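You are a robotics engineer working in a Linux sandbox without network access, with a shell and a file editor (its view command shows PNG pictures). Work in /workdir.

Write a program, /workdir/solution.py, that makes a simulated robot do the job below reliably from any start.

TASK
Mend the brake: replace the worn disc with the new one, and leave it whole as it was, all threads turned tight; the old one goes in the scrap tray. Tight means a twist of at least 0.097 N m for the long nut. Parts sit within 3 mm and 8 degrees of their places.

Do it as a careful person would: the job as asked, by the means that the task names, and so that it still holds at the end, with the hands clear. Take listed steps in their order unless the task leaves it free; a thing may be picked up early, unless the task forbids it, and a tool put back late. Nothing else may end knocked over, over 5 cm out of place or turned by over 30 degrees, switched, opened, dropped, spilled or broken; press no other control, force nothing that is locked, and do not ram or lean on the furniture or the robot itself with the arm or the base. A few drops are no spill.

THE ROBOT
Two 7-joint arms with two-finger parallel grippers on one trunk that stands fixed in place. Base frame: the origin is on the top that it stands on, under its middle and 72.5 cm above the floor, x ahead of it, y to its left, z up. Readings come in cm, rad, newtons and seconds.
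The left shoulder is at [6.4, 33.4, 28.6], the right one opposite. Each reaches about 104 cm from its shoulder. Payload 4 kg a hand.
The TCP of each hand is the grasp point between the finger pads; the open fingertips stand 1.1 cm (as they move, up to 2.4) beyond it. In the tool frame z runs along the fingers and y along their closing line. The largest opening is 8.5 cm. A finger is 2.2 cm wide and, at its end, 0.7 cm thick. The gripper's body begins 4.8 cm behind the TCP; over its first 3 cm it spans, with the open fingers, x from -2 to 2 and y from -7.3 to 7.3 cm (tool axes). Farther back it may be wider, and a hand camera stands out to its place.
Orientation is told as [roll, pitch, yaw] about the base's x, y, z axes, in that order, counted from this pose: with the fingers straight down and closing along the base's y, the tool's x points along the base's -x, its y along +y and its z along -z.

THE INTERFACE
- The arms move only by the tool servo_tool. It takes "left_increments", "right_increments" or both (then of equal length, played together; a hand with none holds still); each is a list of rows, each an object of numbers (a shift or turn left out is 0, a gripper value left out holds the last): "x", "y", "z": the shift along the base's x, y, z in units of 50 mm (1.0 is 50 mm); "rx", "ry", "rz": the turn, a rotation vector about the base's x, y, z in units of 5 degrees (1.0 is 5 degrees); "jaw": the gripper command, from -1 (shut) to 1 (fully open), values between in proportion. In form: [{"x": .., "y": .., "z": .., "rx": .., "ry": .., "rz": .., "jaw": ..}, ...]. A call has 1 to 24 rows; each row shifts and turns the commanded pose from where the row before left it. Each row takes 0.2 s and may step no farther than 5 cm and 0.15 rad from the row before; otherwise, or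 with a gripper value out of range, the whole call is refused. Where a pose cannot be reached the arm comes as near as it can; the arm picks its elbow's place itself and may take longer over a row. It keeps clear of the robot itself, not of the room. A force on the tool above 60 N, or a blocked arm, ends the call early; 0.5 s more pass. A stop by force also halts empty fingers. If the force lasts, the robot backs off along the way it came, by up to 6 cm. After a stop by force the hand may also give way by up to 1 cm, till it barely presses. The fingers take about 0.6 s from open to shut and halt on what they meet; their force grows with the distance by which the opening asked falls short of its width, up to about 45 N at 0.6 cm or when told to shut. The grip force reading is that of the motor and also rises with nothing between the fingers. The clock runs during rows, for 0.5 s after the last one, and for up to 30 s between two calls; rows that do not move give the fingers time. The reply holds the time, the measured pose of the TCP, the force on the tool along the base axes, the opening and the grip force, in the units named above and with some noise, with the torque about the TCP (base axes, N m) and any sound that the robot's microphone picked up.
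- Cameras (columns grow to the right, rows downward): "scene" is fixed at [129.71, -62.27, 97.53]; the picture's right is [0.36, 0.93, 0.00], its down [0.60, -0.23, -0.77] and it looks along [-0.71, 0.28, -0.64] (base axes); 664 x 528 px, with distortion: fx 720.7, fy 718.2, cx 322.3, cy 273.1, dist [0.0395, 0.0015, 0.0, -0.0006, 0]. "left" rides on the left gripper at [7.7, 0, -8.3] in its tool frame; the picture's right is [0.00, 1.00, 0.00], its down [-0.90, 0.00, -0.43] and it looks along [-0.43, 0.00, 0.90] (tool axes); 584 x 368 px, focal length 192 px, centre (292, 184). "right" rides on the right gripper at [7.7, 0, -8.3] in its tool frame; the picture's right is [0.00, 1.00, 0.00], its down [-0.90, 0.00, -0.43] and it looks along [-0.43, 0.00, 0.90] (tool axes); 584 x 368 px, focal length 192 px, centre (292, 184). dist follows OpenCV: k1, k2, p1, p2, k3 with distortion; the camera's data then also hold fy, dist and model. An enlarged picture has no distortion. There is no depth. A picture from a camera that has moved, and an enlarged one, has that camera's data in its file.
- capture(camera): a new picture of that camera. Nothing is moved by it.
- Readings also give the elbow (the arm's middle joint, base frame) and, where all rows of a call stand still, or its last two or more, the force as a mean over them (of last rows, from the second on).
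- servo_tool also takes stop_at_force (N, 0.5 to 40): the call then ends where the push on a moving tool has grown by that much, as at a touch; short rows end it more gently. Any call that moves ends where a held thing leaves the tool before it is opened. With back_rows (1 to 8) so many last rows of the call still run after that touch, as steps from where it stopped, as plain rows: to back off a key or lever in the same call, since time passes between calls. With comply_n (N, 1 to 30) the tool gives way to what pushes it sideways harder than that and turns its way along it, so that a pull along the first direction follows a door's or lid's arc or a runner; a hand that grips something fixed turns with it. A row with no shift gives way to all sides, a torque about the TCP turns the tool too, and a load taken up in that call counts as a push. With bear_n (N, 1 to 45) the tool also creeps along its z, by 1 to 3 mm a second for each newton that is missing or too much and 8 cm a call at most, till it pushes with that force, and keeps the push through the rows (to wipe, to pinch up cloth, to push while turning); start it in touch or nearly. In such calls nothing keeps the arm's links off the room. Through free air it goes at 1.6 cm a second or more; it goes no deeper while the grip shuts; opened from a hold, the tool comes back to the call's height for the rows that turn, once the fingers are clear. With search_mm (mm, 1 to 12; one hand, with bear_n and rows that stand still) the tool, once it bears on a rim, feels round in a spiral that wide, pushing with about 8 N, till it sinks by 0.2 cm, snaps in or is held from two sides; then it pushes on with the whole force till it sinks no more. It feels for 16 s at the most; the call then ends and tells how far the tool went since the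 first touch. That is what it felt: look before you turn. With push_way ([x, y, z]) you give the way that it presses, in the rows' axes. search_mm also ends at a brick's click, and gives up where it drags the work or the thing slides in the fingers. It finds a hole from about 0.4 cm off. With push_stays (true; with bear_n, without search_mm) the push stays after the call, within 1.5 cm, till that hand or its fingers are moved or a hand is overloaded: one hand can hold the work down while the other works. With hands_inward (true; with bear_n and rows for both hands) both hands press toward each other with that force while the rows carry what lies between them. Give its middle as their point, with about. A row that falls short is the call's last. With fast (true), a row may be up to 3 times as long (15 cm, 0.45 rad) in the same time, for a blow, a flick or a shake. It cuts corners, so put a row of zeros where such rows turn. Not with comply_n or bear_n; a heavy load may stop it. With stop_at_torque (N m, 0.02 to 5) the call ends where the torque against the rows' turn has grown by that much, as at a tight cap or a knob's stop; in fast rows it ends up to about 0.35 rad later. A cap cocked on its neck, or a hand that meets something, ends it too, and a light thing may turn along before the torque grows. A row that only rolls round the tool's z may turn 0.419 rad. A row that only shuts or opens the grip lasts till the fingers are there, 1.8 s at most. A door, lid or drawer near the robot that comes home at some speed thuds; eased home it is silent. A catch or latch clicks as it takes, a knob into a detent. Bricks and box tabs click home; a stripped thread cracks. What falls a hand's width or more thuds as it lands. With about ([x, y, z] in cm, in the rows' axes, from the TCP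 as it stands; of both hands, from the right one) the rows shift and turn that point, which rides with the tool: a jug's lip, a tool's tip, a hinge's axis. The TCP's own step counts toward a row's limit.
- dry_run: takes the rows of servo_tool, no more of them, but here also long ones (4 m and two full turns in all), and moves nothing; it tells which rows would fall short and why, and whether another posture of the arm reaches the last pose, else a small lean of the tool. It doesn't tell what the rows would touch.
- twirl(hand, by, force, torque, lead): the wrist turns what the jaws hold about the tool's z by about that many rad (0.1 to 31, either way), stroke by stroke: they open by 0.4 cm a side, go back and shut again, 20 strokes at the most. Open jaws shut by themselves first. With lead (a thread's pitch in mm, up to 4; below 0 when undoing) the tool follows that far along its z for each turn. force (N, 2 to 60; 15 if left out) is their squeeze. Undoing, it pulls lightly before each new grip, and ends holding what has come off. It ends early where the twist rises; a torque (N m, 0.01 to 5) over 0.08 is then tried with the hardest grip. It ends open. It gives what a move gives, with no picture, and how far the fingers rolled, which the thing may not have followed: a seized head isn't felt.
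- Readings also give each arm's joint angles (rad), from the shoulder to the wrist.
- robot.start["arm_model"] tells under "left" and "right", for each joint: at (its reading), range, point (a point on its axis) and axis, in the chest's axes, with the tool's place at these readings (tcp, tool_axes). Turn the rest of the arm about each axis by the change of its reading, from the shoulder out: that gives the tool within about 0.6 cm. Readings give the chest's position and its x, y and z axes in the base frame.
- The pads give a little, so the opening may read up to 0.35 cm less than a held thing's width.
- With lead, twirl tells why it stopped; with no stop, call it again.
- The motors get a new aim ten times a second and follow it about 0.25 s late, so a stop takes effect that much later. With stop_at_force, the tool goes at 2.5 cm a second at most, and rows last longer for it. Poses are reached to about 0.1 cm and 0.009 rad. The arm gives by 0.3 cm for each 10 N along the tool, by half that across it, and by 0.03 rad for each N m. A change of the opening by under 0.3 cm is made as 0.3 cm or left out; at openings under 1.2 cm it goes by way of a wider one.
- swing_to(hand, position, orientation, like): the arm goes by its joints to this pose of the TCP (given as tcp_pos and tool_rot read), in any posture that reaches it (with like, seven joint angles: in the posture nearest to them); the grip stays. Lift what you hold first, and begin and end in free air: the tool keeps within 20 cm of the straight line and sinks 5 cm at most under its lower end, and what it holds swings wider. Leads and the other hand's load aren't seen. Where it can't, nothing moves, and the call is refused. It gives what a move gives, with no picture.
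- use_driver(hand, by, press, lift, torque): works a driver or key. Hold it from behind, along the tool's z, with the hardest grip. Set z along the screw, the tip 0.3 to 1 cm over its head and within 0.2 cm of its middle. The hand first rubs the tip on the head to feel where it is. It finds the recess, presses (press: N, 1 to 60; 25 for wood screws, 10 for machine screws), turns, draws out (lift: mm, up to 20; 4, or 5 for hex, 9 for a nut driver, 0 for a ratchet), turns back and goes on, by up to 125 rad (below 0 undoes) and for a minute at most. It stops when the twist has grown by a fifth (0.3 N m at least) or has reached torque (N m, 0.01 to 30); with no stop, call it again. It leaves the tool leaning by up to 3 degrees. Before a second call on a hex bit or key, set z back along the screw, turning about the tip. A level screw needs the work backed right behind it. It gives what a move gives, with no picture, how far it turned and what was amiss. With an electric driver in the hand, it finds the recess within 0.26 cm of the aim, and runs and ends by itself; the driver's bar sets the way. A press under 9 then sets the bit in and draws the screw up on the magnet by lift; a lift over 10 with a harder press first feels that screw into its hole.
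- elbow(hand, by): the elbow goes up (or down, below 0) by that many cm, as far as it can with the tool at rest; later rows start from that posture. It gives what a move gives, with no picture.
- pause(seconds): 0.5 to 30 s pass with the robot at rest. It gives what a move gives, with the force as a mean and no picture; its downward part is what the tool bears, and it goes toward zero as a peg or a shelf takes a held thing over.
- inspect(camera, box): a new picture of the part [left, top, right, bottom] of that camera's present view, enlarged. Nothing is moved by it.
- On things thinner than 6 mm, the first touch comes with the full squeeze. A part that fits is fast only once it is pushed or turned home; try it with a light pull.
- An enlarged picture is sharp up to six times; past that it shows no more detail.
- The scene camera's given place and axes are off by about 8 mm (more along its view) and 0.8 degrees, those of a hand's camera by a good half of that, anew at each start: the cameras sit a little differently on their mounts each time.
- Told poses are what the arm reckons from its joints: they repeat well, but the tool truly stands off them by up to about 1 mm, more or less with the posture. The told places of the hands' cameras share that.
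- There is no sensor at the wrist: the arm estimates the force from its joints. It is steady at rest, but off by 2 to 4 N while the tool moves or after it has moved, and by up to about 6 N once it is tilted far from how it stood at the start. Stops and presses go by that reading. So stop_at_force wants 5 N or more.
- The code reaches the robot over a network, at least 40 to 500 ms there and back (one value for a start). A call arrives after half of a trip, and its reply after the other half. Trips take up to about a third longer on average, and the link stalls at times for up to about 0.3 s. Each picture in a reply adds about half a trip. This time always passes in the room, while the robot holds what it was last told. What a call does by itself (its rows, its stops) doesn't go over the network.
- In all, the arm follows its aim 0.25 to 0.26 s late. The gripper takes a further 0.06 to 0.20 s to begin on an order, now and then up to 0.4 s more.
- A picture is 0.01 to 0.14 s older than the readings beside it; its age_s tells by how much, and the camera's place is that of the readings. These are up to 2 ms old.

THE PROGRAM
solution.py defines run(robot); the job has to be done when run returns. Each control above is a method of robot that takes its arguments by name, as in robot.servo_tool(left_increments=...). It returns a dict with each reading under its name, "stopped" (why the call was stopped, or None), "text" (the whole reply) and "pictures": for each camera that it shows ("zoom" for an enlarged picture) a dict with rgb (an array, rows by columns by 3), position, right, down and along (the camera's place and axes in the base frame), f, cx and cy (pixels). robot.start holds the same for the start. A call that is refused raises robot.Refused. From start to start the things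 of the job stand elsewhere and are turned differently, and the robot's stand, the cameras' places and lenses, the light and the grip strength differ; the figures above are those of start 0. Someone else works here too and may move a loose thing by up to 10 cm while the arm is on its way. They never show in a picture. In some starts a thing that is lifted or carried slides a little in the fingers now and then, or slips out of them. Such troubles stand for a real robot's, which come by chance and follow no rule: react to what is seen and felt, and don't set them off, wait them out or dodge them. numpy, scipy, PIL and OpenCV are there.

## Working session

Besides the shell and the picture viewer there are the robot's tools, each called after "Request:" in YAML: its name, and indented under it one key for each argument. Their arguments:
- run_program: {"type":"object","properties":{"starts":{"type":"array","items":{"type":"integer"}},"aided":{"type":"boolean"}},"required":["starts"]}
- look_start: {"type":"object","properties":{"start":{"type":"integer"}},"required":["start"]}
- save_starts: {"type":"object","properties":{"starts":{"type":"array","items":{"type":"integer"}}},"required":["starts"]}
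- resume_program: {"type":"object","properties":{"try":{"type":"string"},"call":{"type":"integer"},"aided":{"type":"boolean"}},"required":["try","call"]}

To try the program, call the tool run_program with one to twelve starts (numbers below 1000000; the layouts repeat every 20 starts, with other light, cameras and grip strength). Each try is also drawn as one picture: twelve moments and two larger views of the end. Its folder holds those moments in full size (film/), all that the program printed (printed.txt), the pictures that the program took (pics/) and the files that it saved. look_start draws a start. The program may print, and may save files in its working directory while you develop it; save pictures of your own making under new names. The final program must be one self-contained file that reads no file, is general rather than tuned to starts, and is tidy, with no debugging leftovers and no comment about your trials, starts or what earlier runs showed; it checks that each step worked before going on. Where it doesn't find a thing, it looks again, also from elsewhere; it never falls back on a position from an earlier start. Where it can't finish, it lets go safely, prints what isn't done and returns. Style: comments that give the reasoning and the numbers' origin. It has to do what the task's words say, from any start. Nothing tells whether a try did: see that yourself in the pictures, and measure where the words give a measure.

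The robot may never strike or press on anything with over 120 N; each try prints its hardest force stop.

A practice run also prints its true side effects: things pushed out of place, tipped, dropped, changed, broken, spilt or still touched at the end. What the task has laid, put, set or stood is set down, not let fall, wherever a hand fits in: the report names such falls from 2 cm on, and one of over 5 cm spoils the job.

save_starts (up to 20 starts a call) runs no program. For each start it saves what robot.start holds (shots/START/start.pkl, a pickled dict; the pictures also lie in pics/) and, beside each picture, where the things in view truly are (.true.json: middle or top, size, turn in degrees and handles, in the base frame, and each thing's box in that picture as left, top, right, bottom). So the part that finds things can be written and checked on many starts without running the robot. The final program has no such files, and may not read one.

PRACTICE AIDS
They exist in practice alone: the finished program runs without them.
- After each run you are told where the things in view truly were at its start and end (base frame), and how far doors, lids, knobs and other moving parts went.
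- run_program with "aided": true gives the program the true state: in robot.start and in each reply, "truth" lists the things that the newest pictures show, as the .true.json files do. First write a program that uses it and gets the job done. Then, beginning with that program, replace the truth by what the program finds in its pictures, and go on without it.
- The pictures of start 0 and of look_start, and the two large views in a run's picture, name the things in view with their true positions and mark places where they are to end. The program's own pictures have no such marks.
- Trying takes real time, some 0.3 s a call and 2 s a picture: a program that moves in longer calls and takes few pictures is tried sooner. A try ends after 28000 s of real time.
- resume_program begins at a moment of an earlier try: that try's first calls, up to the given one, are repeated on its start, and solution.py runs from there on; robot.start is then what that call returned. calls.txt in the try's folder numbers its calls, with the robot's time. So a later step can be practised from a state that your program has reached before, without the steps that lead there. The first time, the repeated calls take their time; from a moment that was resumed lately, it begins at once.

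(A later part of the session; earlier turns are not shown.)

```bash
cd /workdir && cat src/d_arm.py src/e_bench.py
```

```text
# ---------------------------------------------------------------- the arms

UPPER_ARM, FOREARM, WRIST_TO_TCP = 42.08, 31.44, 30.95      # from the robot's arm_model
# The hand camera in the hand's frame (see pose): columns are right, down, along, place.
CAMERA = np.array([[0, 0.902, 0.431, -7.7], [1, 0, 0, 0], [0, 0.431, -0.902, 8.3], [0, 0, 0, 1]])
TOUCH = 6.0             # N; the force reading drifts by up to 4 N in motion


def jaw_row(opening):
    return {"jaw": float(np.clip(2 * opening / MAX_OPENING - 1, -1, 1))}


def step_row(start, end):
    """The servo row from one pose to the next, in its units of 5 cm and 5 degrees."""
    turn = Rotation.from_matrix(end[:3, :3] @ start[:3, :3].T).as_rotvec(degrees=True)
    values = np.r_[end[:3, 3] - start[:3, 3], turn] / 5
    return dict(zip(("x", "y", "z", "rx", "ry", "rz"), map(float, values)))


class Arm:
    """One arm. aim is the pose it was last told, from which the next rows count."""

    def __init__(self, robot, side):
        self.robot, self.side = robot, side
        model = robot.start["arm_model"][side]
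        # The shoulder lies on the first joint's axis, at the second joint's height.
        self.shoulder = (np.array([*model["point"][0][:2], model["point"][1][2]])
                         + robot.start["chest position"])
        self.sign = np.sign(model["axis"][0][2])        # the arms' odd joints are mirrored
        self.mount = np.zeros(6)
        # The held part, the lie that it was taken from, and its pose in the hand's frame.
        self.holding = self.lie = self.grasp = None
        self.picture_size = robot.start["pictures"][side]["rgb"].shape[1::-1]
        self.focal = robot.start["pictures"][side]["f"]
        self.reply = robot.start
        self.aim = self.pose

    def read(self, name):
        return self.reply[f"{self.side}_{name}"]

    @property
    def pose(self):
        return pose(self.read("tcp_pos"), *self.read("tool_rot")[::-1])

    @property
    def z(self):
        return self.read("tcp_pos")[2]

    # Postures

    def bearing(self, point):
        return float(np.arctan2(point[1] - self.shoulder[1], point[0] - self.shoulder[0]))

    def easy_yaw(self, point):
        """The hand's yaw over a point at which the last joint is in the middle of its range."""
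        return self.bearing(point) + np.pi

    def postures(self, hands):
        """Joint angles for a hand pose, or a stack of them, with the elbow straight up; and
        whether each pose is in reach with 0.1 rad or more left to every joint's stop."""
        out = place_of(hands) + WRIST_TO_TCP * hands[..., :3, 2] - self.shoulder
        bend = np.arccos(np.clip(((out ** 2).sum(-1) - UPPER_ARM ** 2 - FOREARM ** 2)
                                 / (2 * UPPER_ARM * FOREARM), -1, 1))
        swing = np.arctan2(out[..., 1], out[..., 0])
        lift = (np.arctan2(np.hypot(out[..., 0], out[..., 1]), out[..., 2])
                - np.arctan2(FOREARM * np.sin(bend), UPPER_ARM + FOREARM * np.cos(bend)))
        forearm = Rotation.from_euler("ZY", np.stack([swing, lift + bend], -1).reshape(-1, 2))
        # With all joints at 0 the hand points straight up, its frame rolled by half a turn.
        rest = (forearm.inv().as_matrix().reshape(*swing.shape, 3, 3) @ hands[..., :3, :3]
                * [1, -1, -1])
        twist = np.arctan2(rest[..., 1, 2], rest[..., 0, 2])
        nod = np.arccos(np.clip(rest[..., 2, 2], -1, 1))
        spin = np.arctan2(rest[..., 2, 1], -rest[..., 2, 0])
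        # The arm is also kept off the stretched elbow and wrist, where it moves badly.
        in_reach = ((bend > 0.45) & (bend < 2.4) & (abs(swing) < 2.2) & (abs(twist) < 1.2)
                    & (nod > 0.15) & (nod < 1.92) & (abs(spin) < 2.5))
        return np.stack([swing * self.sign, lift, 0 * lift, bend, -twist * self.sign, nod,
                         -spin * self.sign], -1), in_reach

    # Moving

    def call(self, control, **arguments):
        try:
            self.reply = getattr(self.robot, control)(**arguments)
        except self.robot.Refused as refusal:
            self.aim = self.pose
            raise Trouble(f"the robot refused a move: {refusal}") from refusal
        # The pads give, so the opening may read up to 0.35 cm under a held part's width.
        if self.holding and ("left the tool" in (self.reply["stopped"] or "")
                             or self.read("opening") < 0.8 * self.lie.width - 0.35):
            part = self.release()
            part.lose()
            raise Trouble(f"the {part.name} slipped out of the fingers")
        return self.reply

    def release(self):
        """Note that the held part is on its own from here on."""
        part, self.holding = self.holding, None
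        part.pose, self.aim = self.pose @ self.grasp, self.pose
        return part

    def play(self, rows, **options):
        """Run rows, 24 to a call. Gives why they ended early, or None."""
        for first in range(0, len(rows), 24):
            reply = self.call("servo_tool", **{f"{self.side}_increments": rows[first:first + 24]},
                              **options)
            if reply["stopped"] or "out of reach" in reply["text"]:
                self.aim = self.pose
                return reply["stopped"] or "out of reach"
        return None

    def path(self, goal, step):
        """Poses on the way to a goal. Distance and bearing from the shoulder change evenly,
        and so does the last joint's angle: the way then never crosses the unreachable zone
        at the shoulder or that joint's end stop. It starts and ends gently."""
        def coordinates(hand, spin_near):
            place = place_of(hand)
            roll, pitch, yaw = Rotation.from_matrix(hand[:3, :3]).as_euler("xyz")
            spin = spin_near + wrap(yaw - self.easy_yaw(place) - spin_near)
            return np.array([flat(place - self.shoulder), self.bearing(place), place[2],
                             spin, pitch, roll])

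        def hand_at(values):
            place = self.shoulder * [1, 1, 0] + heading(values[1]) * values[0] + UP * values[2]
            return pose(place, values[3] + values[1] + np.pi, values[4], values[5])

        # Twirling may leave the hand more than half a turn from its easy yaw.
        start = coordinates(self.aim, self.read("joint angles")[6] * self.sign)
        end = coordinates(goal, 0.0 if apart(self.aim, goal)[1] > 0.1 else start[3])
        change = abs(end - start)
        length = np.linalg.norm([change[0], change[1] * max(start[0], end[0]), change[2]])
        turn = np.linalg.norm([change[1] + change[3], change[4], change[5]])
        count = int(np.ceil(max(length / step, turn / 0.135, 0.1)))     # 0.15 rad a row at most
        speeds = np.r_[0.4, np.ones(count), 0.4] if count > 2 else np.ones(count)
        return [hand_at(start + share * (end - start))
                for share in np.cumsum(speeds) / speeds.sum()]

    def trace(self, poses, opening=None, **options):
        rows = [step_row(start, end) for start, end in zip([self.aim] + poses, poses)]
        if opening is not None:
            rows[0].update(jaw_row(opening))
        self.aim = poses[-1]
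        return self.play(rows, **options)

    def go(self, goal, step=3.0, opening=None, exact=False):
        """Move through free air, and check that the hand got there."""
        for attempt in range(3):
            why = self.trace(self.path(goal, step), opening)
            distance, angle = apart(goal, self.pose)
            # Poses are reached to 0.1 cm and 0.009 rad; more is an offset left in the aim.
            if distance < (0.1 if exact else 0.2) and angle < (0.01 if exact else 0.02):
                return
            self.aim = self.pose
        if distance > 0.3 or angle > 0.03:
            raise Trouble(f"the {self.side} hand stopped {distance:.1f} cm short: {why}")

    def rise(self, z):
        """Go straight up to a height, or as far as the arm reaches."""
        if self.aim[2, 3] < z:
            self.trace(self.path(at_height(self.aim, z), 3.0))

    def swing(self, goal):
        """Go to a pose high in free air by the joints, ending with the elbow straight up.
        Servo rows keep whatever posture the arm has, which may run into a joint's stop."""
        joints, in_reach = self.postures(goal)
        if not in_reach:
            return False
        try:
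            self.call("swing_to", hand=self.side, position=place_of(goal).tolist(),
                      orientation=Rotation.from_matrix(goal[:3, :3]).as_euler("xyz").tolist(),
                      like=joints.tolist())
        except Trouble:
            return False
        self.aim = self.pose
        return apart(goal, self.pose)[0] < 1.0

    def jaw(self, opening):
        self.play([jaw_row(opening)])
        return self.read("opening")

    def lower(self, goal, force=TOUCH, step=0.25):
        """Go on toward a goal until something is touched; tells whether it was. A stop
        counts only if a second try gets no farther, since the force reading drifts."""
        for attempt in range(5):
            before = place_of(self.pose)
            if not self.trace(self.path(goal, step), stop_at_force=force):
                return False
            if attempt and np.linalg.norm(place_of(self.pose) - before) < 0.12:
                break
        return True

    # Looking

    def look(self, point=None, half=None):
        """The hand camera's whole view, or the part that shows half (cm) around a point."""
        if point is None:
            picture = self.robot.capture(camera=self.side)["pictures"][self.side]
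        else:
            local = carried(np.linalg.inv(self.pose @ CAMERA @ nudge(self.mount)), point)
            size, depth = np.array(self.picture_size), max(local[2], 1.0)
            # Enlarging by more than six times adds no detail.
            halves = size / 2 * np.clip(2 * self.focal * half / depth / size[1], 1 / 6, 1)
            middle = np.clip(size / 2 + self.focal * local[:2] / depth, halves, size - halves)
            box = np.rint(np.r_[middle - halves, middle + halves]).astype(int).tolist()
            picture = self.robot.inspect(camera=self.side, box=box)["pictures"]["zoom"]
        return View(picture, self.mount, self.pose, self.read("opening"))


# ---------------------------------------------------------------- the bench

CELL = 0.25             # cm; about one pixel of a hand camera 46 cm above the bench
MAP_HALF = 60.0
TALL = 27.0             # the height taken for what isn't known: that of the leaflet
HOVER = 5.0             # cm above its goal at which the hand looks and aims
MARGIN = 2.5            # cm kept clear on the way; the arm cuts corners by about 1 cm
PITCHES = np.radians(np.arange(-45, 46, 5))


def hand_spheres(opening):
    """The hand and wrist as spheres (x, y, z, radius) in the hand's frame."""
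    half, tip = opening / 2, -finger_reach(opening)
    side = [(0.6, half + 0.3, tip + 0.5, 0.5), (-0.6, half + 0.3, tip + 0.5, 0.5),
            (0, half + 0.2, tip + 2.0, 1.1), (0, half + 0.6, tip + 3.8, 1.2),
            (0, half + 1.8, 3.8, 1.7), (0, 5.0, 6.5, 2.1), (-5.5, 2.2, 16.5, 3.0)]
    middle = [(0, 0, 8.5, 3.8), (0, 0, 13, 5.5), (0, 0, 19, 4.8), (0, 0, 25, 4.8),
              (0, 0, 31, 5.5), (-7.9, 0, 8.5, 2.6)]
    return np.array(side + [(x, -y, z, r) for x, y, z, r in side] + middle)


def hold(part, yaw, pitch):
    """The hand's pose in a part's frame. A pitched hand grips nearer to the fingertips' lower
    corner (they are 2.2 cm wide), and that corner stays as high as an upright hand's tips."""
    aside = 0.5 * np.clip(pitch / 0.3, -1, 1)
    height = part.grip_z - 2.35 + (1.1 - abs(aside)) * abs(np.sin(pitch))
    return pose(UP * height, yaw, pitch) @ pose((-aside, 0, 2.35))


def wide_for(part):
    """The opening with which a part is approached and left."""
    return part.width + (1.1 if part.shape is NUT else 1.6)


class Bench:
    """The bench round the motor: where its top is bare, and what stands on it."""

    def __init__(self, plate, views, things, shoulders):
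        self.plate, self.motor, self.things = plate, place_of(plate), things
        self.studs = []
        # The robot's own stand: the arms' feet, and the post with its bracket.
        self.stand = [(pose(shoulder * [1, 1, 0]), 0, 0, 8.0, 60) for shoulder in shoulders]
        self.stand += [(np.eye(4), 0, 0, 2.5, 100)]
        xs, ys = np.meshgrid(*[np.arange(-MAP_HALF, MAP_HALF, CELL)] * 2, indexing="ij")
        self.points = self.motor + np.dstack([xs, ys, 0 * xs])
        plans = [self.plan_view(view) for view in views]
        on_top = self.front_edge(plans)
        distance = np.hypot(xs, ys)
        bare = np.any([self.bare(*plan, on_top, distance) for plan in plans], axis=0)
        # Known things are kept as solids, and may move. In a picture they reach out beyond
        # their feet by up to 0.7 times their height.
        bare |= distance < PLATE.radius + 2
        for thing in things:
            if thing.pose is not None and not thing.mounted:
                bare |= (np.linalg.norm(self.points - place_of(thing.pose), axis=2)
                         < thing.shape.radius + 0.7 * thing.shape.height + 1.5)
        # Specks under 2 cm wide are stains and shadows' edges. Gaps under 5 cm between the
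        # rest are plain parts of one thing, such as the paper between the leaflet's pictures.
        unknown = ndimage.distance_transform_edt(on_top & ~bare) * CELL > 1.0
        unknown = ndimage.distance_transform_edt(~unknown) * CELL < 1.0 + 2.5
        unknown = ndimage.distance_transform_edt(unknown) * CELL > 2.5
        unknown[[0, -1]] = unknown[:, [0, -1]] = True
        self.to_unknown = ndimage.distance_transform_edt(~(unknown & on_top)) * CELL
        self.to_edge = (ndimage.distance_transform_edt(on_top) * CELL if not on_top.all()
                        else self.to_unknown)

    def cell(self, points):
        index = np.rint((np.asarray(points)[..., :2] - self.motor[:2] + MAP_HALF) / CELL)
        return tuple(np.moveaxis(np.clip(index, 0, len(self.points) - 1).astype(int), -1, 0))

    # The map

    def plan_view(self, view):
        """A picture laid out on the bench's plane: its colour slopes, and what it covers."""
        pixels = view.project(self.points).astype(np.float32)
        image = cv2.remap(view.rgb.astype(np.float32), pixels[..., 0], pixels[..., 1],
                          cv2.INTER_LINEAR, borderMode=cv2.BORDER_REPLICATE)
        logs = cv2.GaussianBlur(np.log(image + 20), (0, 0), 1.0)
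        # The top is mottled in brightness but not in hue, so hue weighs three times as much.
        grey = logs.mean(2, keepdims=True)
        slopes = np.stack(np.gradient(grey + 3 * (logs - grey), axis=(0, 1)), axis=-1)
        return slopes, view.framed(pixels) & ~view.behind_fingers(self.points)

    def front_edge(self, plans):
        """The cells on the bench's side of its front edge. That is the one straight line
        near the motor that runs through the whole picture; the leaflet's foot is short."""
        distances, along = np.arange(PLATE.radius, 40, CELL), np.arange(-45.0, 45, 2)
        grains = [np.median(np.linalg.norm(slopes, axis=(2, 3))[seen]) for slopes, seen in plans]
        best, on_top = 0.5, np.ones(self.points.shape[:2], bool)
        for angle in np.radians(np.arange(360)):
            out = heading(angle)
            cells = self.cell(self.motor + distances[:, None, None] * out
                              + along[:, None] * np.cross(UP, out))
            hits = looks = 0
            for (slopes, seen), grain in zip(plans, grains):
                strength = np.linalg.norm(slopes[cells] @ out[:2], axis=-1) / grain
                hits += (seen[cells] * strength ** 2 / (strength ** 2 + 4)).sum(1)
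                looks += seen[cells].sum(1)
            score = hits / np.maximum(looks, len(along))
            if score.max() > best:
                best, on_top = score.max(), (self.points - self.motor) @ out < distances[score.argmax()]
        return on_top

    @staticmethod
    def bare(slopes, seen, on_top, distance):
        """The plain areas of one view that reach up to the motor's plate."""
        strength = np.linalg.norm(slopes, axis=(2, 3))
        plain = seen & on_top & (strength < 3.0 * np.median(strength[seen & on_top]))
        cores = ndimage.binary_erosion(plain, np.ones((7, 7)))      # shuts gaps in outlines
        labels, _ = ndimage.label(cores)
        ring = labels[(distance > PLATE.radius + 2) & (distance < PLATE.radius + 5)]
        cores &= (np.bincount(ring, minlength=labels.max() + 1) > 0.05 * len(ring))[labels]
        return ndimage.binary_dilation(cores, np.ones((7, 7)))

    # Clearance

    def solids(self, skip=None):
        """All that is known to stand about, as upright rounded boxes from the bench up:
        (pose, half length, half width, corner radius, top)."""
        solids = [(self.plate, 8.5, 8.5, 0, 1.3),           # the plate with its bolts
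                  (self.plate, 0, 0, 9.0, 7.7),             # the terminal box, on any side
                  (self.plate, 0, 0, 6.6, DISC_SEAT), (self.plate, 0, 0, 0.6, STUD_TOP),
                  (np.eye(4), 7.5, 2.5, 2.5, 16)]           # the bracket on the robot's post
        solids += [(pose(stud), 0, 0, 0.45, STUD_TOP) for stud in self.studs]
        for thing in self.things:
            if thing is skip or thing.pose is None:
                continue
            if thing.shape is TRAY:
                x, y = TRAY_HALVES
                solids += [(thing.pose, x, y, 0, TRAY_FLOOR)]
                solids += [(thing.pose @ pose((side * x, 0, 0)), 0, y, 0.3, 3.5) for side in (1, -1)]
                solids += [(thing.pose @ pose((0, side * y, 0)), x, 0, 0.3, 3.5) for side in (1, -1)]
            else:
                foot, (_, _, top), (boss, _, height) = thing.pose[2, 3], thing.shape.body[0], thing.shape.body[-1]
                solids += [(thing.pose, 0, 0, thing.shape.radius, foot + top),
                           (thing.pose, 0, 0, boss, foot + height)]
        return solids

    @staticmethod
    def distance(points, solids):
        """From each point to the nearest solid; below zero inside one."""
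        nearest = np.full(points.shape[:-1], np.inf)
        for where, half_x, half_y, radius, top in solids:
            x, y = points[..., 0] - where[0, 3], points[..., 1] - where[1, 3]
            cos, sin = np.cos(yaw_of(where)), np.sin(yaw_of(where))
            x, y = abs(cos * x + sin * y) - half_x, abs(cos * y - sin * x) - half_y
            aside = (np.hypot(np.maximum(x, 0), np.maximum(y, 0)) + np.minimum(np.maximum(x, y), 0)
                     - radius)
            above = points[..., 2] - top
            nearest = np.minimum(nearest, np.hypot(np.maximum(aside, 0), np.maximum(above, 0))
                                 + np.minimum(np.maximum(aside, above), 0))
        return nearest

    def room(self, hands, spheres, solids):
        """The least clearance of spheres that ride with each of a stack of hand poses."""
        points = carried(hands, spheres[:, :3])
        # The unknown is taken as upright walls, which errs by 2 cm or more on the safe side.
        unknown = np.maximum(self.to_unknown[self.cell(points)] + 2, points[..., 2] - TALL)
        return (np.minimum(self.distance(points, solids), unknown) - spheres[:, 3]).min(-1)

    def ease(self, arm, hands, part):
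        """How well each of a stack of hand poses suits for taking or leaving a part: clear of
        all else, with the wrist near mid range. Minus infinity where it won't do."""
        joints, in_reach = arm.postures(hands)
        in_reach &= arm.postures(shifted(hands, UP * HOVER))[1]
        usable, spheres = hands[in_reach], hand_spheres(wide_for(part))
        solids = self.solids(skip=part) + self.stand
        # The fingers pass close to things by design; the rest of the hand wants more room.
        fingers = spheres[:, 2] < 3
        finger_room = self.room(usable, spheres[fingers], solids)
        body_room = np.minimum(self.room(usable, spheres[~fingers], solids),
                               (carried(usable, spheres[~fingers, :3])[..., 2] - spheres[~fingers, 3]).min(-1))
        wrist = joints[in_reach]
        score = np.full(in_reach.shape, -np.inf)
        score[in_reach] = np.where(
            (finger_room > -0.5) & (body_room > -0.5),
            2 * np.minimum(finger_room, 0.5) + np.minimum(body_room, 3.0)
            - 0.15 * wrist[:, 6] ** 2 - 0.5 * wrist[:, 4] ** 2 - 3 * np.maximum(wrist[:, 3] - 2.2, 0)
            - 2 * np.maximum(0.7 - wrist[:, 3], 0), -np.inf)
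        return score

    # Plans

    def best_grip(self, arm, part, targets=None, pitches=PITCHES):
        """The best hold on a part as it lies that also serves for one of the target poses;
        None if there is none. An upright hand is preferred."""
        yaws = np.arange(0, 2 * np.pi - 0.01, SIXTH if part.shape is NUT else SIXTH / 4)
        holds = np.array([hold(part, yaw, pitch) for pitch in pitches for yaw in yaws])
        score = self.ease(arm, part.pose @ holds, part) - 5 * np.repeat(abs(np.array(pitches)), len(yaws))
        usable = np.isfinite(score)
        if targets is not None and usable.any():
            score[usable] += self.ease(arm, np.array(targets)[:, None] @ holds[usable], part).max(0)
        return holds[score.argmax()] if np.isfinite(score.max()) else None

    def best_target(self, arm, targets):
        """The target pose that is easiest to bring the held part to; None if none is."""
        score = self.ease(arm, np.array(targets) @ np.linalg.inv(arm.grasp), arm.holding)
        return targets[score.argmax()] if np.isfinite(score.max()) else None

    def parking(self, arm, avoid=()):
        """A pose on the bare bench for the held part, where an upright hand can take it again."""
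        part = arm.holding
        spots = self.points[::4, ::4].reshape(-1, 3)
        spots = spots[np.linalg.norm(spots - self.motor, axis=1) < 45]
        radius, reach = part.shape.radius, np.linalg.norm((spots - arm.shoulder)[:, :2], axis=1)
        gap = np.minimum(self.distance(spots - UP * 50, self.solids(skip=part) + self.stand),
                         self.to_unknown[self.cell(spots)] - 2) - radius
        for spot in avoid:
            gap = np.minimum(gap, np.linalg.norm((spots - spot)[:, :2], axis=1) - 2 * radius - 1)
        brink = self.to_edge[self.cell(spots)] - radius
        # Gaps count up to what the open hand needs. A short way leaves less time for a slip.
        score = (np.minimum(gap, 3.0) + 0.15 * np.minimum(gap, 5.0) + 0.5 * np.minimum(brink, 5.0)
                 - 0.08 * np.linalg.norm(spots - self.motor, axis=1))
        # A wide part stands safely with a quarter of its radius over the edge.
        score[(gap < 0.7) | (brink < -0.25 * radius) | (reach < 30) | (reach > 68)
              | (self.distance(spots, self.stand) < 13)] = -np.inf
        order = np.argsort(-score)[:min(200, np.isfinite(score).sum())]
        if len(order):
            turns = np.array([pose((0, 0, 0), k * SIXTH / 2) for k in range(12)])
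            poses = np.array([shifted(turns, spots[index]) for index in order])
            total = self.ease(arm, poses @ np.linalg.inv(arm.grasp), part) + score[order, None]
            if np.isfinite(total.max()):
                return poses[np.unravel_index(total.argmax(), total.shape)]
        raise Trouble(f"there is no free place on the bench for the {part.name}")

    def route(self, arm, goal, step):
        """Poses that lead to a goal as low as is safe, so that what slips falls least."""
        poses = np.array([arm.aim] + arm.path(goal, step))
        spheres = hand_spheres(arm.read("opening"))
        if arm.holding:
            rim = circle(arm.holding.shape.radius, 0, 16)[:, :3]
            underside = carried(arm.grasp, np.vstack([rim, 0.6 * rim[::2], np.zeros(3)]))
            spheres = np.vstack([spheres, np.c_[underside, np.zeros(len(underside))]])
        lifts = np.arange(0, 36, 0.5)
        lifted = np.stack([shifted(poses, UP * lift) for lift in lifts], axis=1)
        blocked = self.room(lifted, spheres, self.solids(skip=arm.holding)) < MARGIN
        heights = poses[:, 2, 3] + (blocked * (lifts + 0.5)).max(1)
        # Keep each height for the neighbouring poses too, and climb one step a row at most.
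        index = np.arange(len(poses))
        heights = (heights - step * np.maximum(abs(index[:, None] - index) - 1, 0)).max(1)

        def upright(hand, start, end):
            count = int(np.ceil(abs(end - start) / step))
            return [at_height(hand, z) for z in np.linspace(start, end, count + 1)[1:]]

        return (upright(arm.aim, arm.aim[2, 3], heights[0])
                + [at_height(hand, z) for hand, z in zip(poses[1:], heights[1:])]
                + upright(goal, heights[-1], goal[2, 3]))
```

```bash
cd /workdir && cat src/f_job.py
```

```text
# ---------------------------------------------------------------- the job

HIGH = 38.0             # TCP height for overviews and swings: 10 cm over the leaflet
SEEN = 0.55             # agreement; true sightings reach 0.7 to 1, chance ones stay under 0.5
IN_HAND = (0.5, 0.03, 0.5, 0.005, 0.2, 0.02)    # between flat pads a part can slide and pitch
THREAD_PITCH = 1.25     # mm
TORQUE = 0.2            # N m; twice the 0.097 asked for


class Job:
    def __init__(self, robot):
        self.robot = robot
        self.arms = [Arm(robot, side) for side in ("left", "right")]
        self.arm = self.bench = None
        self.hood = Part("hood", HOOD, "green", 3.8, 9.45)
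        self.nuts = [Part(f"long nut {k}", NUT, "yellow", 1.3, 3.25) for k in (1, 2, 3)]
        self.magnet = Part("magnet", MAGNET, None, 4.0, 5.05)
        self.worn = Part("worn disc", DISC, None, 3.4, 3.3)
        self.new = Part("new disc", DISC, "yellow", 3.4, 3.3)
        self.tray = Part("scrap tray", TRAY, "red")
        self.things = [self.hood, *self.nuts, self.magnet, self.worn, self.new, self.tray]

    def steps(self):
        return ([("find the motor", self.survey)]
                + [(f"take off the {part.name}", lambda part=part: self.take_off(part))
                   for part in (self.hood, *self.nuts, self.magnet)]
                + [("put the worn disc in the scrap tray", self.scrap)]
                + [(f"fit the {part.name}", lambda part=part: self.put_on(part))
                   for part in (self.new, self.magnet, *self.nuts, self.hood)])

    # Finding the motor and mapping the bench

    def survey(self):
        views = [View(picture) for picture in self.robot.start["pictures"].values()]
        for place in hood_candidates(views)[:3]:
            if self.visit(place):
                return
        raise Trouble("the motor is not to be seen")

    def rest(self, arm, motor):
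        """Lift the spare arm out of the way. It keeps its bearing, where the air is known to
        be free, or turns to nearly straight ahead if that is farther from the motor."""
        bearings = (arm.bearing(place_of(arm.pose)), -np.sign(arm.shoulder[1]) * np.radians(10))
        bearing = max(bearings, key=lambda angle: abs(wrap(angle - arm.bearing(motor))))
        goal = pose(arm.shoulder * [1, 1, 0] + heading(bearing) * 40 + UP * 46, bearing + np.pi)
        arm.rise(HIGH)
        if not arm.swing(goal):
            arm.go(goal)

    def visit(self, place):
        """Look for the hood at a place; if it is there, calibrate on it and map the bench."""
        # 42 cm out lies the middle of the ring in which a hand can work upright.
        arm, spare = sorted(self.arms, key=lambda arm: abs(flat(place - arm.shoulder) - 42))
        self.arm, yaw = arm, arm.easy_yaw(place)
        self.rest(spare, place)
        arm.rise(HIGH)
        if not arm.swing(pose(place + UP * HIGH, yaw)):
            arm.go(pose(place + UP * HIGH, yaw))
        views, sightings, overviews = [], [], []

        def sight_hood(half, span):
            # Uncalibrated, the hood may seem a centimetre too high or too low.
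            views.append(arm.look(place + UP * 15, half))
            where, score = locate(views[-1], HOOD, pose(place + UP * HOOD_SEAT), span,
                                  sigma=UPRIGHT, count=1, heights=np.arange(-1.6, 1.7, 0.4))
            sightings.append(where)
            return score > SEEN

        if not sight_hood(14, 6):
            return False
        place = place_of(sightings[0]) * [1, 1, 0]
        arm.go(pose(place + UP * HIGH, yaw - 1.3))
        overviews.append(arm.look())
        for turn, z, back in ((-1.3, 25, 0), (0, 28, 6), (1.3, 24, 0)):
            arm.go(pose(place + UP * z + heading(yaw + turn) * back, yaw + turn))
            if not sight_hood(9, 2.5):
                del views[-1], sightings[-1]
        arm.rise(HIGH)
        overviews.append(arm.look())
        mount, hood, score = calibrate(views, sightings)
        if len(views) < 3 or score < SEEN:
            return False
        arm.mount = mount
        for view in views + overviews:
            view.remount(mount)
        self.mount(self.hood, hood)
        plate, _ = locate(views[0], PLATE, at_height(hood, 0), 0.3)
        for part in (self.new, self.tray):
            self.spot(part, overviews, place, 55)
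        self.bench = Bench(plate, overviews, self.things, [arm.shoulder for arm in self.arms])
        return True

    @staticmethod
    def mount(part, where):
        part.pose = part.seat = where
        part.mounted = True

    def uncover(self, shape, z):
        """The pose of what has come to light on the motor's axis."""
        arm, axis = self.arm, self.bench.motor
        for turn in (0.0, 1.0, -1.0):
            self.travel(pose(axis + UP * 21.5, arm.easy_yaw(axis) + turn), MAX_OPENING)
            view = arm.look(axis + UP * (z + 2), 6)
            where, score = locate(view, shape, pose(axis + UP * z), 0.3)
            if score > SEEN:
                return where, view
        raise Trouble("the brake doesn't look as in the leaflet")

    def find_clamp(self):
        magnet, view = self.uncover(CLAMPED_MAGNET, MAGNET_SEAT)
        self.mount(self.magnet, magnet)
        self.bench.studs = list(carried(magnet, STUDS))
        for nut, stud in zip(self.nuts, self.bench.studs):
            self.mount(nut, locate(view, NUT, at_height(pose(stud), NUT_SEAT), 0.15)[0])

    # Finding loose things

    def spot(self, part, views, near, span):
        """Look for a thing on the bench within span (cm) of a point. Tells if it was found."""
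        best = (SEEN, None)
        others = [thing for thing in self.things
                  if thing is not part and thing.pose is not None and thing.shape is part.shape]
        for view in views:
            if part.colour:
                starts = colour_spots(view, part)
            else:
                starts = [place_of(start) for start in
                          search(view, part.shape, pose(near * [1, 1, 0]), span, np.pi, count=5)]
            for start in starts:
                if flat(start - near) > 1.5 * span or any(
                        flat(start - place_of(other.pose)) < 1.5 * part.shape.radius + 0.5 for other in others):
                    continue
                guess = pose(start, 0.0 if part.pose is None else yaw_of(part.pose))
                where, _ = locate(view, part.shape, guess, 0.8 + 0.2 * part.shape.radius, count=2)
                if part.shape is TRAY:      # it may be cut off in one view, and then fits two ways
                    where, _ = fit(views, TRAY, where, LEVEL, 0.3)
                score = agreement(view, part.shape, where)
                best = max(best, (score, where), key=lambda result: result[0])
        if best[1] is not None:
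            part.pose = best[1]
        return best[1] is not None

    def sight(self, part, span=1.0):
        """Look closely at a thing where it should be; if it is there, its pose is updated."""
        arm, shape = self.arm, part.shape
        view = arm.look(carried(part.pose, UP * shape.height), shape.radius + span + 0.5)
        if arm.holding:
            view.screens = [(arm.holding.shape, arm.pose @ arm.grasp)]
        where, score = locate(view, shape, part.pose, span)
        if score > SEEN:
            part.pose = where
        return score > SEEN

    def hunt(self, part):
        """Find a thing that isn't where it was: from above that place, then from elsewhere."""
        arm = self.arm
        last = self.bench.motor if part.pose is None else place_of(part.pose) * [1, 1, 0]
        for z, aside, turn, span in ((24, 0, 0, 13), (30, 10, 1, 20), (30, -10, -1, 20),
                                     (HIGH, 22, 1, 35), (HIGH, -22, -1, 35)):
            bearing = arm.bearing(last)
            point = last + heading(bearing + np.pi / 2) * aside
            reach = np.clip(flat(point - arm.shoulder), 30, 58)
            point = arm.shoulder * [1, 1, 0] + heading(arm.bearing(point)) * reach
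            hand = pose(point + UP * z, arm.easy_yaw(point) + turn)
            if self.bench.room(hand[None], hand_spheres(MAX_OPENING), self.bench.stand)[0] < 1:
                continue
            self.travel(hand)
            view = arm.look(last, span)
            if arm.holding:
                view.screens = [(arm.holding.shape, arm.pose @ arm.grasp)]
            if self.spot(part, [view], last, span):
                return
        raise Trouble(f"the {part.name} is not to be seen")

    # Handling

    def travel(self, goal, opening=None):
        arm = self.arm
        for attempt in range(3):
            why = arm.trace(self.bench.route(arm, goal, 2.5), opening)
            if not why:
                return arm.go(goal) if apart(goal, arm.pose)[0] > 0.2 else None
        raise Trouble(f"the way is blocked: {why}")

    def pick(self, part, targets=None, pitches=PITCHES):
        """Grip a part so that it can be brought to one of the targets. Tells if it can be."""
        arm = self.arm
        if part.pose is None:
            self.hunt(part)
        for attempt in range(6):
            grip = self.bench.best_grip(arm, part, targets, pitches)
            if grip is None:
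                return False
            planned = part.pose @ grip
            self.travel(shifted(planned, UP * HOVER), wide_for(part))
            if not self.sight(part, 0.3 if part.mounted else 1.2):
                if not part.mounted:
                    self.hunt(part)
                continue
            hand = part.pose @ grip
            distance, angle = apart(planned, hand)
            if distance > 0.6 or angle > 0.2:
                continue
            arm.go(shifted(hand, UP * 3.0), exact=True)
            arm.lower(hand, step=0.5)
            if apart(hand, arm.pose)[0] < 0.25 and abs(arm.jaw(0) - part.width) < 0.2:
                arm.holding, arm.grasp = part, np.linalg.inv(arm.pose) @ part.pose
                arm.grasp[1, 3] = 0.0           # the fingers centre it
                if part.mounted:
                    part.seat = arm.pose @ arm.grasp
                return True
            arm.jaw(wide_for(part))
            arm.rise(hand[2, 3] + HOVER)
        raise Trouble(f"the {part.name} could not be gripped")

    def check_grasp(self):
        """See how the held part lies in the fingers, and note it if it has slid."""
        arm, shape = self.arm, self.arm.holding.shape
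        expected, pads = arm.pose @ arm.grasp, arm.pose @ pose(UP * -1.7)
        view = arm.look(carried(expected, UP * shape.height * 0.8), shape.radius + 1)
        where, score = fit([view], shape, expected, IN_HAND, anchor=pads)
        if score < 0.7:
            for pitch in np.radians(np.arange(-30, 31, 6)):
                guess = pads @ pose((0, 0, 0), 0, pitch) @ np.linalg.inv(pads) @ expected
                for start in search(view, shape, guess, 1.2, axes=pads[:3, [0, 2]].T):
                    where, score = max((where, score), fit([view], shape, start, IN_HAND, anchor=pads),
                                       key=lambda result: result[1])
        distance, angle = apart(expected, where)
        self.note = (distance, angle, score, np.linalg.inv(arm.pose) @ where)
        if score > SEEN and (distance > 0.3 or angle > 0.07):
            arm.grasp = np.linalg.inv(arm.pose) @ where

    def lift(self):
        """Draw the held part straight up: off the motor, or just clear of the bench."""
        arm, part = self.arm, self.arm.holding
        rise = 16.0 - (arm.pose @ arm.grasp)[2, 3] if part.mounted else 1.5
        arm.go(shifted(arm.aim, UP * max(rise, 1.0)), step=0.6)
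        part.mounted = False
        self.check_grasp()

    def let_go(self):
        arm, part = self.arm, self.arm.holding
        part.pose, arm.holding = arm.pose @ arm.grasp, None
        arm.jaw(wide_for(part))
        arm.aim = arm.pose
        arm.go(shifted(arm.aim, UP * HOVER), step=1.5)

    def set_down(self, target):
        """Stand the held part at a pose and let go of it. Tells if it came to rest there."""
        arm, part = self.arm, self.arm.holding
        self.travel(shifted(target, UP * 1.5) @ np.linalg.inv(arm.grasp))
        self.check_grasp()
        hand = target @ np.linalg.inv(arm.grasp)
        arm.go(shifted(hand, UP * 0.8))
        if arm.lower(shifted(hand, UP * -0.7), step=0.2) and abs(arm.z - hand[2, 3]) < 0.35:
            self.let_go()
            part.pose = target
            return True
        arm.go(shifted(hand, UP * 2.0), step=1.0)
        return False

    def park(self):
        part, tried = self.arm.holding, []
        for attempt in range(4):
            spot = self.bench.parking(self.arm, tried)
            if self.set_down(spot):
                if not self.sight(part):
                    self.hunt(part)
                return
            tried.append(place_of(spot))
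        raise Trouble(f"the {part.name} could not be set down")

    def take(self, part, targets, pitches=PITCHES):
        """Pick up a part with a hold that serves at a target; if there is none as it lies,
        move it to an easier place first."""
        for attempt in range(3):
            if self.pick(part, targets, pitches):
                return self.lift()
            if not self.pick(part):
                break
            self.lift()
            self.park()
        raise Trouble(f"the {part.name} is out of reach")

    # Taking apart

    def take_off(self, part):
        if part.seat is None:
            self.find_clamp()
        if not self.pick(part, pitches=[0.0]):
            raise Trouble(f"the {part.name} is out of reach")
        if part.shape is NUT:
            self.unscrew(part)
        self.lift()
        self.park()

    def twirl(self, **arguments):
        arm = self.arm
        nut, arm.holding = arm.holding, None        # the fingers open between strokes
        reply = arm.call("twirl", hand=arm.side, **arguments)
        arm.aim = arm.pose
        if arm.read("opening") < nut.width + 0.3:
            arm.holding = nut
        return reply["stopped"] or ""

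    def unscrew(self, nut):
        # The thread is six turns long, and a call makes about three.
        for attempt in range(6):
            self.arm.holding = nut
            if "come off" in self.twirl(by=-31, lead=-THREAD_PITCH) and self.arm.holding:
                self.arm.grasp = pose(UP * -nut.grip_z)
                return
        raise Trouble(f"the {nut.name} does not come off")

    def tray_places(self):
        """Poses on the tray's floor at which the disc keeps 1.2 cm from the walls, middle first."""
        return [self.tray.pose @ pose((x, y, TRAY_FLOOR), k * SIXTH / 4)
                for x, y in ((0, 0), (2.2, 0), (-2.2, 0), (0, 1.2), (0, -1.2)) for k in range(24)]

    def scrap(self):
        arm = self.arm
        self.mount(self.worn, self.uncover(DISC, DISC_SEAT)[0])
        if self.tray.pose is None:
            self.hunt(self.tray)
        self.take(self.worn, self.tray_places())
        self.new.seat = self.worn.seat
        for attempt in range(4):
            target = self.bench.best_target(arm, self.tray_places())
            before = self.tray.pose
            self.travel(shifted(target, UP * 8) @ np.linalg.inv(arm.grasp))
            if not self.sight(self.tray, 2.0):
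                self.hunt(self.tray)
            elif apart(before, self.tray.pose)[0] < 1.0:
                if self.set_down(self.tray.pose @ np.linalg.inv(before) @ target):
                    if self.sight(self.worn):
                        return
        raise Trouble("the worn disc is not in the tray")

    # Putting together

    def put_on(self, part):
        arm = self.arm
        # Hexagons go on any of six ways; hood and magnet go back just as they were.
        ways = 6 if part.shape.period == SIXTH else 1
        targets = [turned(part.seat, k * SIXTH) for k in range(ways)]
        self.take(part, targets, pitches=[0.0])
        target = self.bench.best_target(arm, targets)
        self.travel(at_height(target, 17.0) @ np.linalg.inv(arm.grasp))
        self.check_grasp()
        hand = target @ np.linalg.inv(arm.grasp)
        arm.go(at_height(target, 15.6) @ np.linalg.inv(arm.grasp), exact=True)
        rest = 0.75 if part.shape is NUT else 0.0
        arm.lower(shifted(hand, UP * (rest - 0.3)), step=0.3)
        slack = 0.35 if part.shape is NUT else 0.25
        if arm.z - hand[2, 3] - rest > slack:
            arm.play([{}, {}], bear_n=10, search_mm=4)
            arm.aim = arm.pose
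        if part is self.hood:
            for attempt in range(3):
                arm.play([{}] * 12, bear_n=35)
                arm.aim = arm.pose
                if "snap" in arm.reply["text"]:
                    break
        if arm.z - hand[2, 3] - rest > slack:
            raise Trouble(f"the {part.name} does not go home")
        if part.shape is NUT:
            self.tighten(part)
        self.let_go()
        part.pose, part.mounted = target, True
        if not self.sight(part, 0.3):
            raise Trouble(f"the {part.name} is not in its place")

    def tighten(self, nut):
        arm = self.arm
        for attempt in range(6):
            arm.holding = nut
            if self.twirl(by=31, lead=THREAD_PITCH, torque=TORQUE):
                break
        arm.holding = nut
        arm.jaw(0)


def run(robot):
    job = Job(robot)
    steps = job.steps()
    for index, (name, step) in enumerate(steps):
        try:
            step()
        except Trouble as trouble:
            print(f"Stopped: {trouble}. Not done: " + "; ".join(name for name, _ in steps[index:]))
            break
    job.arm.rise(30)
```

```bash
cd /workdir && cat dev/hooks.py dev/off.py
```

```text
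# ======== development hooks
import pickle as _pk, time as _time, sys as _sys
np.set_printoptions(precision=3, suppress=True, linewidth=200)
LOG = []
_logf = open('log.txt', 'w')
def say(*a):
    print(*a, file=_logf, flush=True)
_truth = {}
def _note_truth(reply):
    """Tell how the things in view moved."""
    out = []
    for t in reply.get('truth') or []:
        if 'centre' in t and t['name'] != 'leaflet':
            out.append((t['name'].split()[-1] if t['name'] != 'new disc' else 'new', tuple(t['centre']), t['yaw'], t['tilt']))
    new = [o for o in out if o not in _truth]
    for o in out: _truth[o] = 1
    return new
_look = Arm.look
def _logged_look(self, point=None, half=None):
    v = _look(self, point, half)
    p = dict(v.picture); p['rgb'] = cv2.imencode('.png', v.rgb)[1].tobytes()
    LOG.append(dict(picture=p, mount=self.mount.copy(), hand=v.hand, opening=v.opening, side=self.side,
                    holding=self.holding and self.holding.name, grasp=None if self.grasp is None else self.grasp.copy(),
                    truth=_last.get('truth'), where=_sys._getframe(1).f_code.co_name, time=self.reply['time'], point=point))
    say('   look', len(LOG) - 1, LOG[-1]['where'], _note_truth(_last) or '')
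    return v
Arm.look = _logged_look
_last = {}
_count = [0]
class _Spy:
    def __init__(self, robot): self._r = robot
    def __getattr__(self, name):
        f = getattr(self._r, name)
        if name in ('start', 'Refused') or not callable(f): return f
        def call(**kw):
            _count[0] += 1
            try: r = f(**kw)
            except Exception as e:
                say('  REFUSED', name, str(e)[:300]); raise
            _last.clear(); _last.update(r)
            if name not in ('capture', 'inspect', 'dry_run'):
                side = kw.get('hand') or ('left' if 'left_increments' in kw else 'right')
                if name == 'pause': side = _JOB[0].arm.side
                g = lambda k: r[f'{side}_{k}']
                rows = kw.get(f'{side}_increments', [])
                opts = {k: v for k, v in kw.items() if 'increments' not in k and k not in ('hand', 'position', 'orientation', 'like')}
                extra = [l[:150] for l in r['text'].split('\n') if not l.startswith(('left_', 'right_', 'chest', 'time', 'stopped')) and 'joints allow' not in l and l != r['stopped']]
                fr = _sys._getframe(1); names = []
                while fr and len(names) < 6:
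                    if fr.f_code.co_name not in ('call', 'play', 'trace', '<lambda>', 'run', '<module>', 'wrapped') and fr.f_code.co_filename.endswith('solution.py'): names.append(fr.f_code.co_name)
                    fr = fr.f_back
                say(f"  #{_count[0]} {r['time']:.0f}s {'<'.join(names[:3])} n{len(rows)} {opts or ''} p{g('tcp_pos')} r{g('tool_rot')} F{g('ft_force')} o{g('opening')} q{np.round(g('joint angles'), 1).tolist()}".replace(', ', ','), (r['stopped'] or '')[:120], extra or '')
            return r
        return call
def _fmt(x):
    if isinstance(x, Part): return x.name
    if isinstance(x, np.ndarray) and x.shape == (4, 4):
        return f"{np.round(place_of(x), 2).tolist()}@{np.degrees(Rotation.from_matrix(x[:3, :3]).as_euler('xyz'))[::-1].round(1).tolist()}".replace(', ', ',')
    if isinstance(x, (tuple, list)): return '(' + ','.join(_fmt(y) for y in x[:4]) + ')'
    if isinstance(x, (float, np.floating)): return f'{x:.2f}'
    if isinstance(x, (bool, np.bool_, str, int)) or x is None: return str(x)
    return '.'
def _watch(cls, name, after=None):
    f = getattr(cls, name)
    def wrapped(self, *a, **k):
        t = _time.process_time()
        try: r = f(self, *a, **k)
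        except Trouble as e:
            say(' TROUBLE in', name, e); raise
        say(f' {name}({",".join(_fmt(x) for x in a[:2] if isinstance(x, (Part, str)))}) -> {_fmt(r)}', after(self, *a) if after else '')
        return r
    setattr(cls, name, wrapped)
_locate = locate
def locate(view, shape, guess, *a, **k):
    r = _locate(view, shape, guess, *a, **k)
    if _sys._getframe(1).f_code.co_name not in ('spot',): say('     locate', _fmt(r))
    return r
_JOB = []
_init = Job.__init__
def _job_init(self, robot):
    _init(self, robot); _JOB.append(self)
Job.__init__ = _job_init
for _n in ('visit', 'pick', 'set_down', 'take_off', 'scrap', 'put_on'): _watch(Job, _n)
_watch(Job, 'spot', lambda s, p, *a: _fmt(p.pose))
_watch(Job, 'hunt', lambda s, p: _fmt(p.pose))
_watch(Job, 'check_grasp', lambda s: _fmt(getattr(s, 'note', None)) + ' grasp ' + _fmt(s.arm.grasp))
for _n in ('best_grip', 'best_target', 'parking'): _watch(Bench, _n)
_run = run
def run(robot):
    try: _run(_Spy(robot))
    finally:
        _pk.dump(LOG, open('log.pkl', 'wb'))
        say('cpu', _time.process_time())
# offline helpers (exec'd after the modules)
import pickle, glob, json, time, sys
from PIL import Image, ImageDraw
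np.set_printoptions(precision=3, suppress=True, linewidth=200)
def load(run, mount=True):
    L = pickle.load(open(glob.glob(f'runs/{run}*')[0] + '/log.pkl', 'rb'))
    for e in L:
        p = e['picture']; p['rgb'] = cv2.imdecode(np.frombuffer(p['rgb'], np.uint8), 1)
        e['view'] = View(p, e['mount'] if mount else None, e['hand'], e['opening'])
    return L
def draw(view, items, text='', k=1):
    im = Image.fromarray(view.rgb).resize((view.rgb.shape[1]*k, view.rgb.shape[0]*k)); d = ImageDraw.Draw(im)
    for shape, where in items:
        px, n, ok = view.outline(shape, where)
        for (u, v), o in zip((px+0.5)*k-0.5, ok):
            d.ellipse([u-1, v-1, u+1, v+1], fill=(255, 0, 255) if o else (0, 120, 255))
    d.text((3, 3), text, fill=(255, 255, 0)); return im
def sheet(ims, cols, out='pics/a.png', sc=1):
    ims = [i if isinstance(i, Image.Image) else Image.fromarray(i) for i in ims]
    if sc != 1: ims = [i.resize((int(i.width*sc), int(i.height*sc)), Image.LANCZOS) for i in ims]
    w = max(i.width for i in ims); h = max(i.height for i in ims)
    W = Image.new('RGB', (w*cols, h*((len(ims)+cols-1)//cols)))
    for k, i in enumerate(ims): W.paste(i, ((k % cols)*w, (k//cols)*h))
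    W.save(out)
def truth(e, name):
    for t in e['truth'] or []:
        if t['name'] == name and 'centre' in t: return t
def stage1(s):
    L = load(f'01[34]_start{s}/'[:-1] + '/'[:0]) if False else None
    d = [g for g in glob.glob('runs/01[34]_start*') if g.endswith(f'_start{s}')][0]
    L = pickle.load(open(d + '/log.pkl', 'rb')); m = L[-1]['mount']
    for e in L:
        p = e['picture']; p['rgb'] = cv2.imdecode(np.frombuffer(p['rgb'], np.uint8), 1)
        e['view'] = View(p, m, e['hand'], e['opening'])
    T = {}
    for c in ('scene', 'left', 'right'):
        for t in json.load(open(f'shots/{s}/pics/000_{c}.true.json'))['things']: T.setdefault(t['name'], t)
    h = T['brake hood']
    return L, pose([*h['centre'][:2], 0], np.radians(h['yaw'])), T
def true_pose(t, z=0):
    return pose([*t.get('centre', t.get('top'))[:2], z], np.radians(t['yaw']))
class FakeRobot:
    def __init__(self, s): self.start = pickle.load(open(f'shots/{s}/start.pkl', 'rb'))
def scene(s):
    """A Job as it stands after the survey, rebuilt from the first stage's logs."""
    L, hood, T = stage1(s)
    job = Job(FakeRobot(s)); place = place_of(hood)
    job.arm = arm = sorted(job.arms, key=lambda arm: abs(flat(place - arm.shoulder) - 42))[0]
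    over = [e['view'] for e in L if e['point'] is None][:2]
    job.mount(job.hood, pose(place + UP * HOOD_SEAT))
    job.new.pose = true_pose(T['new disc']); job.tray.pose = true_pose(T['scrap tray'])
    job.bench = Bench(hood, over, job.things, [a.shoulder for a in job.arms])
    return job, over, T
def map_image(job, over, extra=(), k=1):
    b = job.bench
    img = np.zeros(b.points.shape, np.float32); n = np.zeros(b.points.shape[:2] + (1,), np.float32)
    for v in over:
        px = v.project(b.points); ok = (v.framed(px) & ~v.behind_fingers(b.points))[..., None]
        img += v.sample(v.rgb, px) * ok; n += ok
    img = img / np.maximum(n, 1)
    img[b.to_unknown == 0] = img[b.to_unknown == 0] * 0.6 + [100, 0, 0]
    img[b.to_edge == 0] = img[b.to_edge == 0] * 0.6 + [0, 0, 100]
    reach = np.linalg.norm((b.points - job.arm.shoulder)[..., :2], axis=2)
    for r in (30, 68): img[abs(reach - r) < 0.15] = (0, 255, 255)
    img[abs(b.distance(b.points - UP * 50, b.solids() + b.stand)) < 0.15] = (255, 255, 0)
    for p, r in extra: img[abs(np.linalg.norm((b.points - p)[..., :2], axis=2) - r) < 0.2] = (255, 0, 255)
    return img.clip(0, 255).astype(np.uint8)[::-1, ::-1][40:-40, 40:-40]
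```

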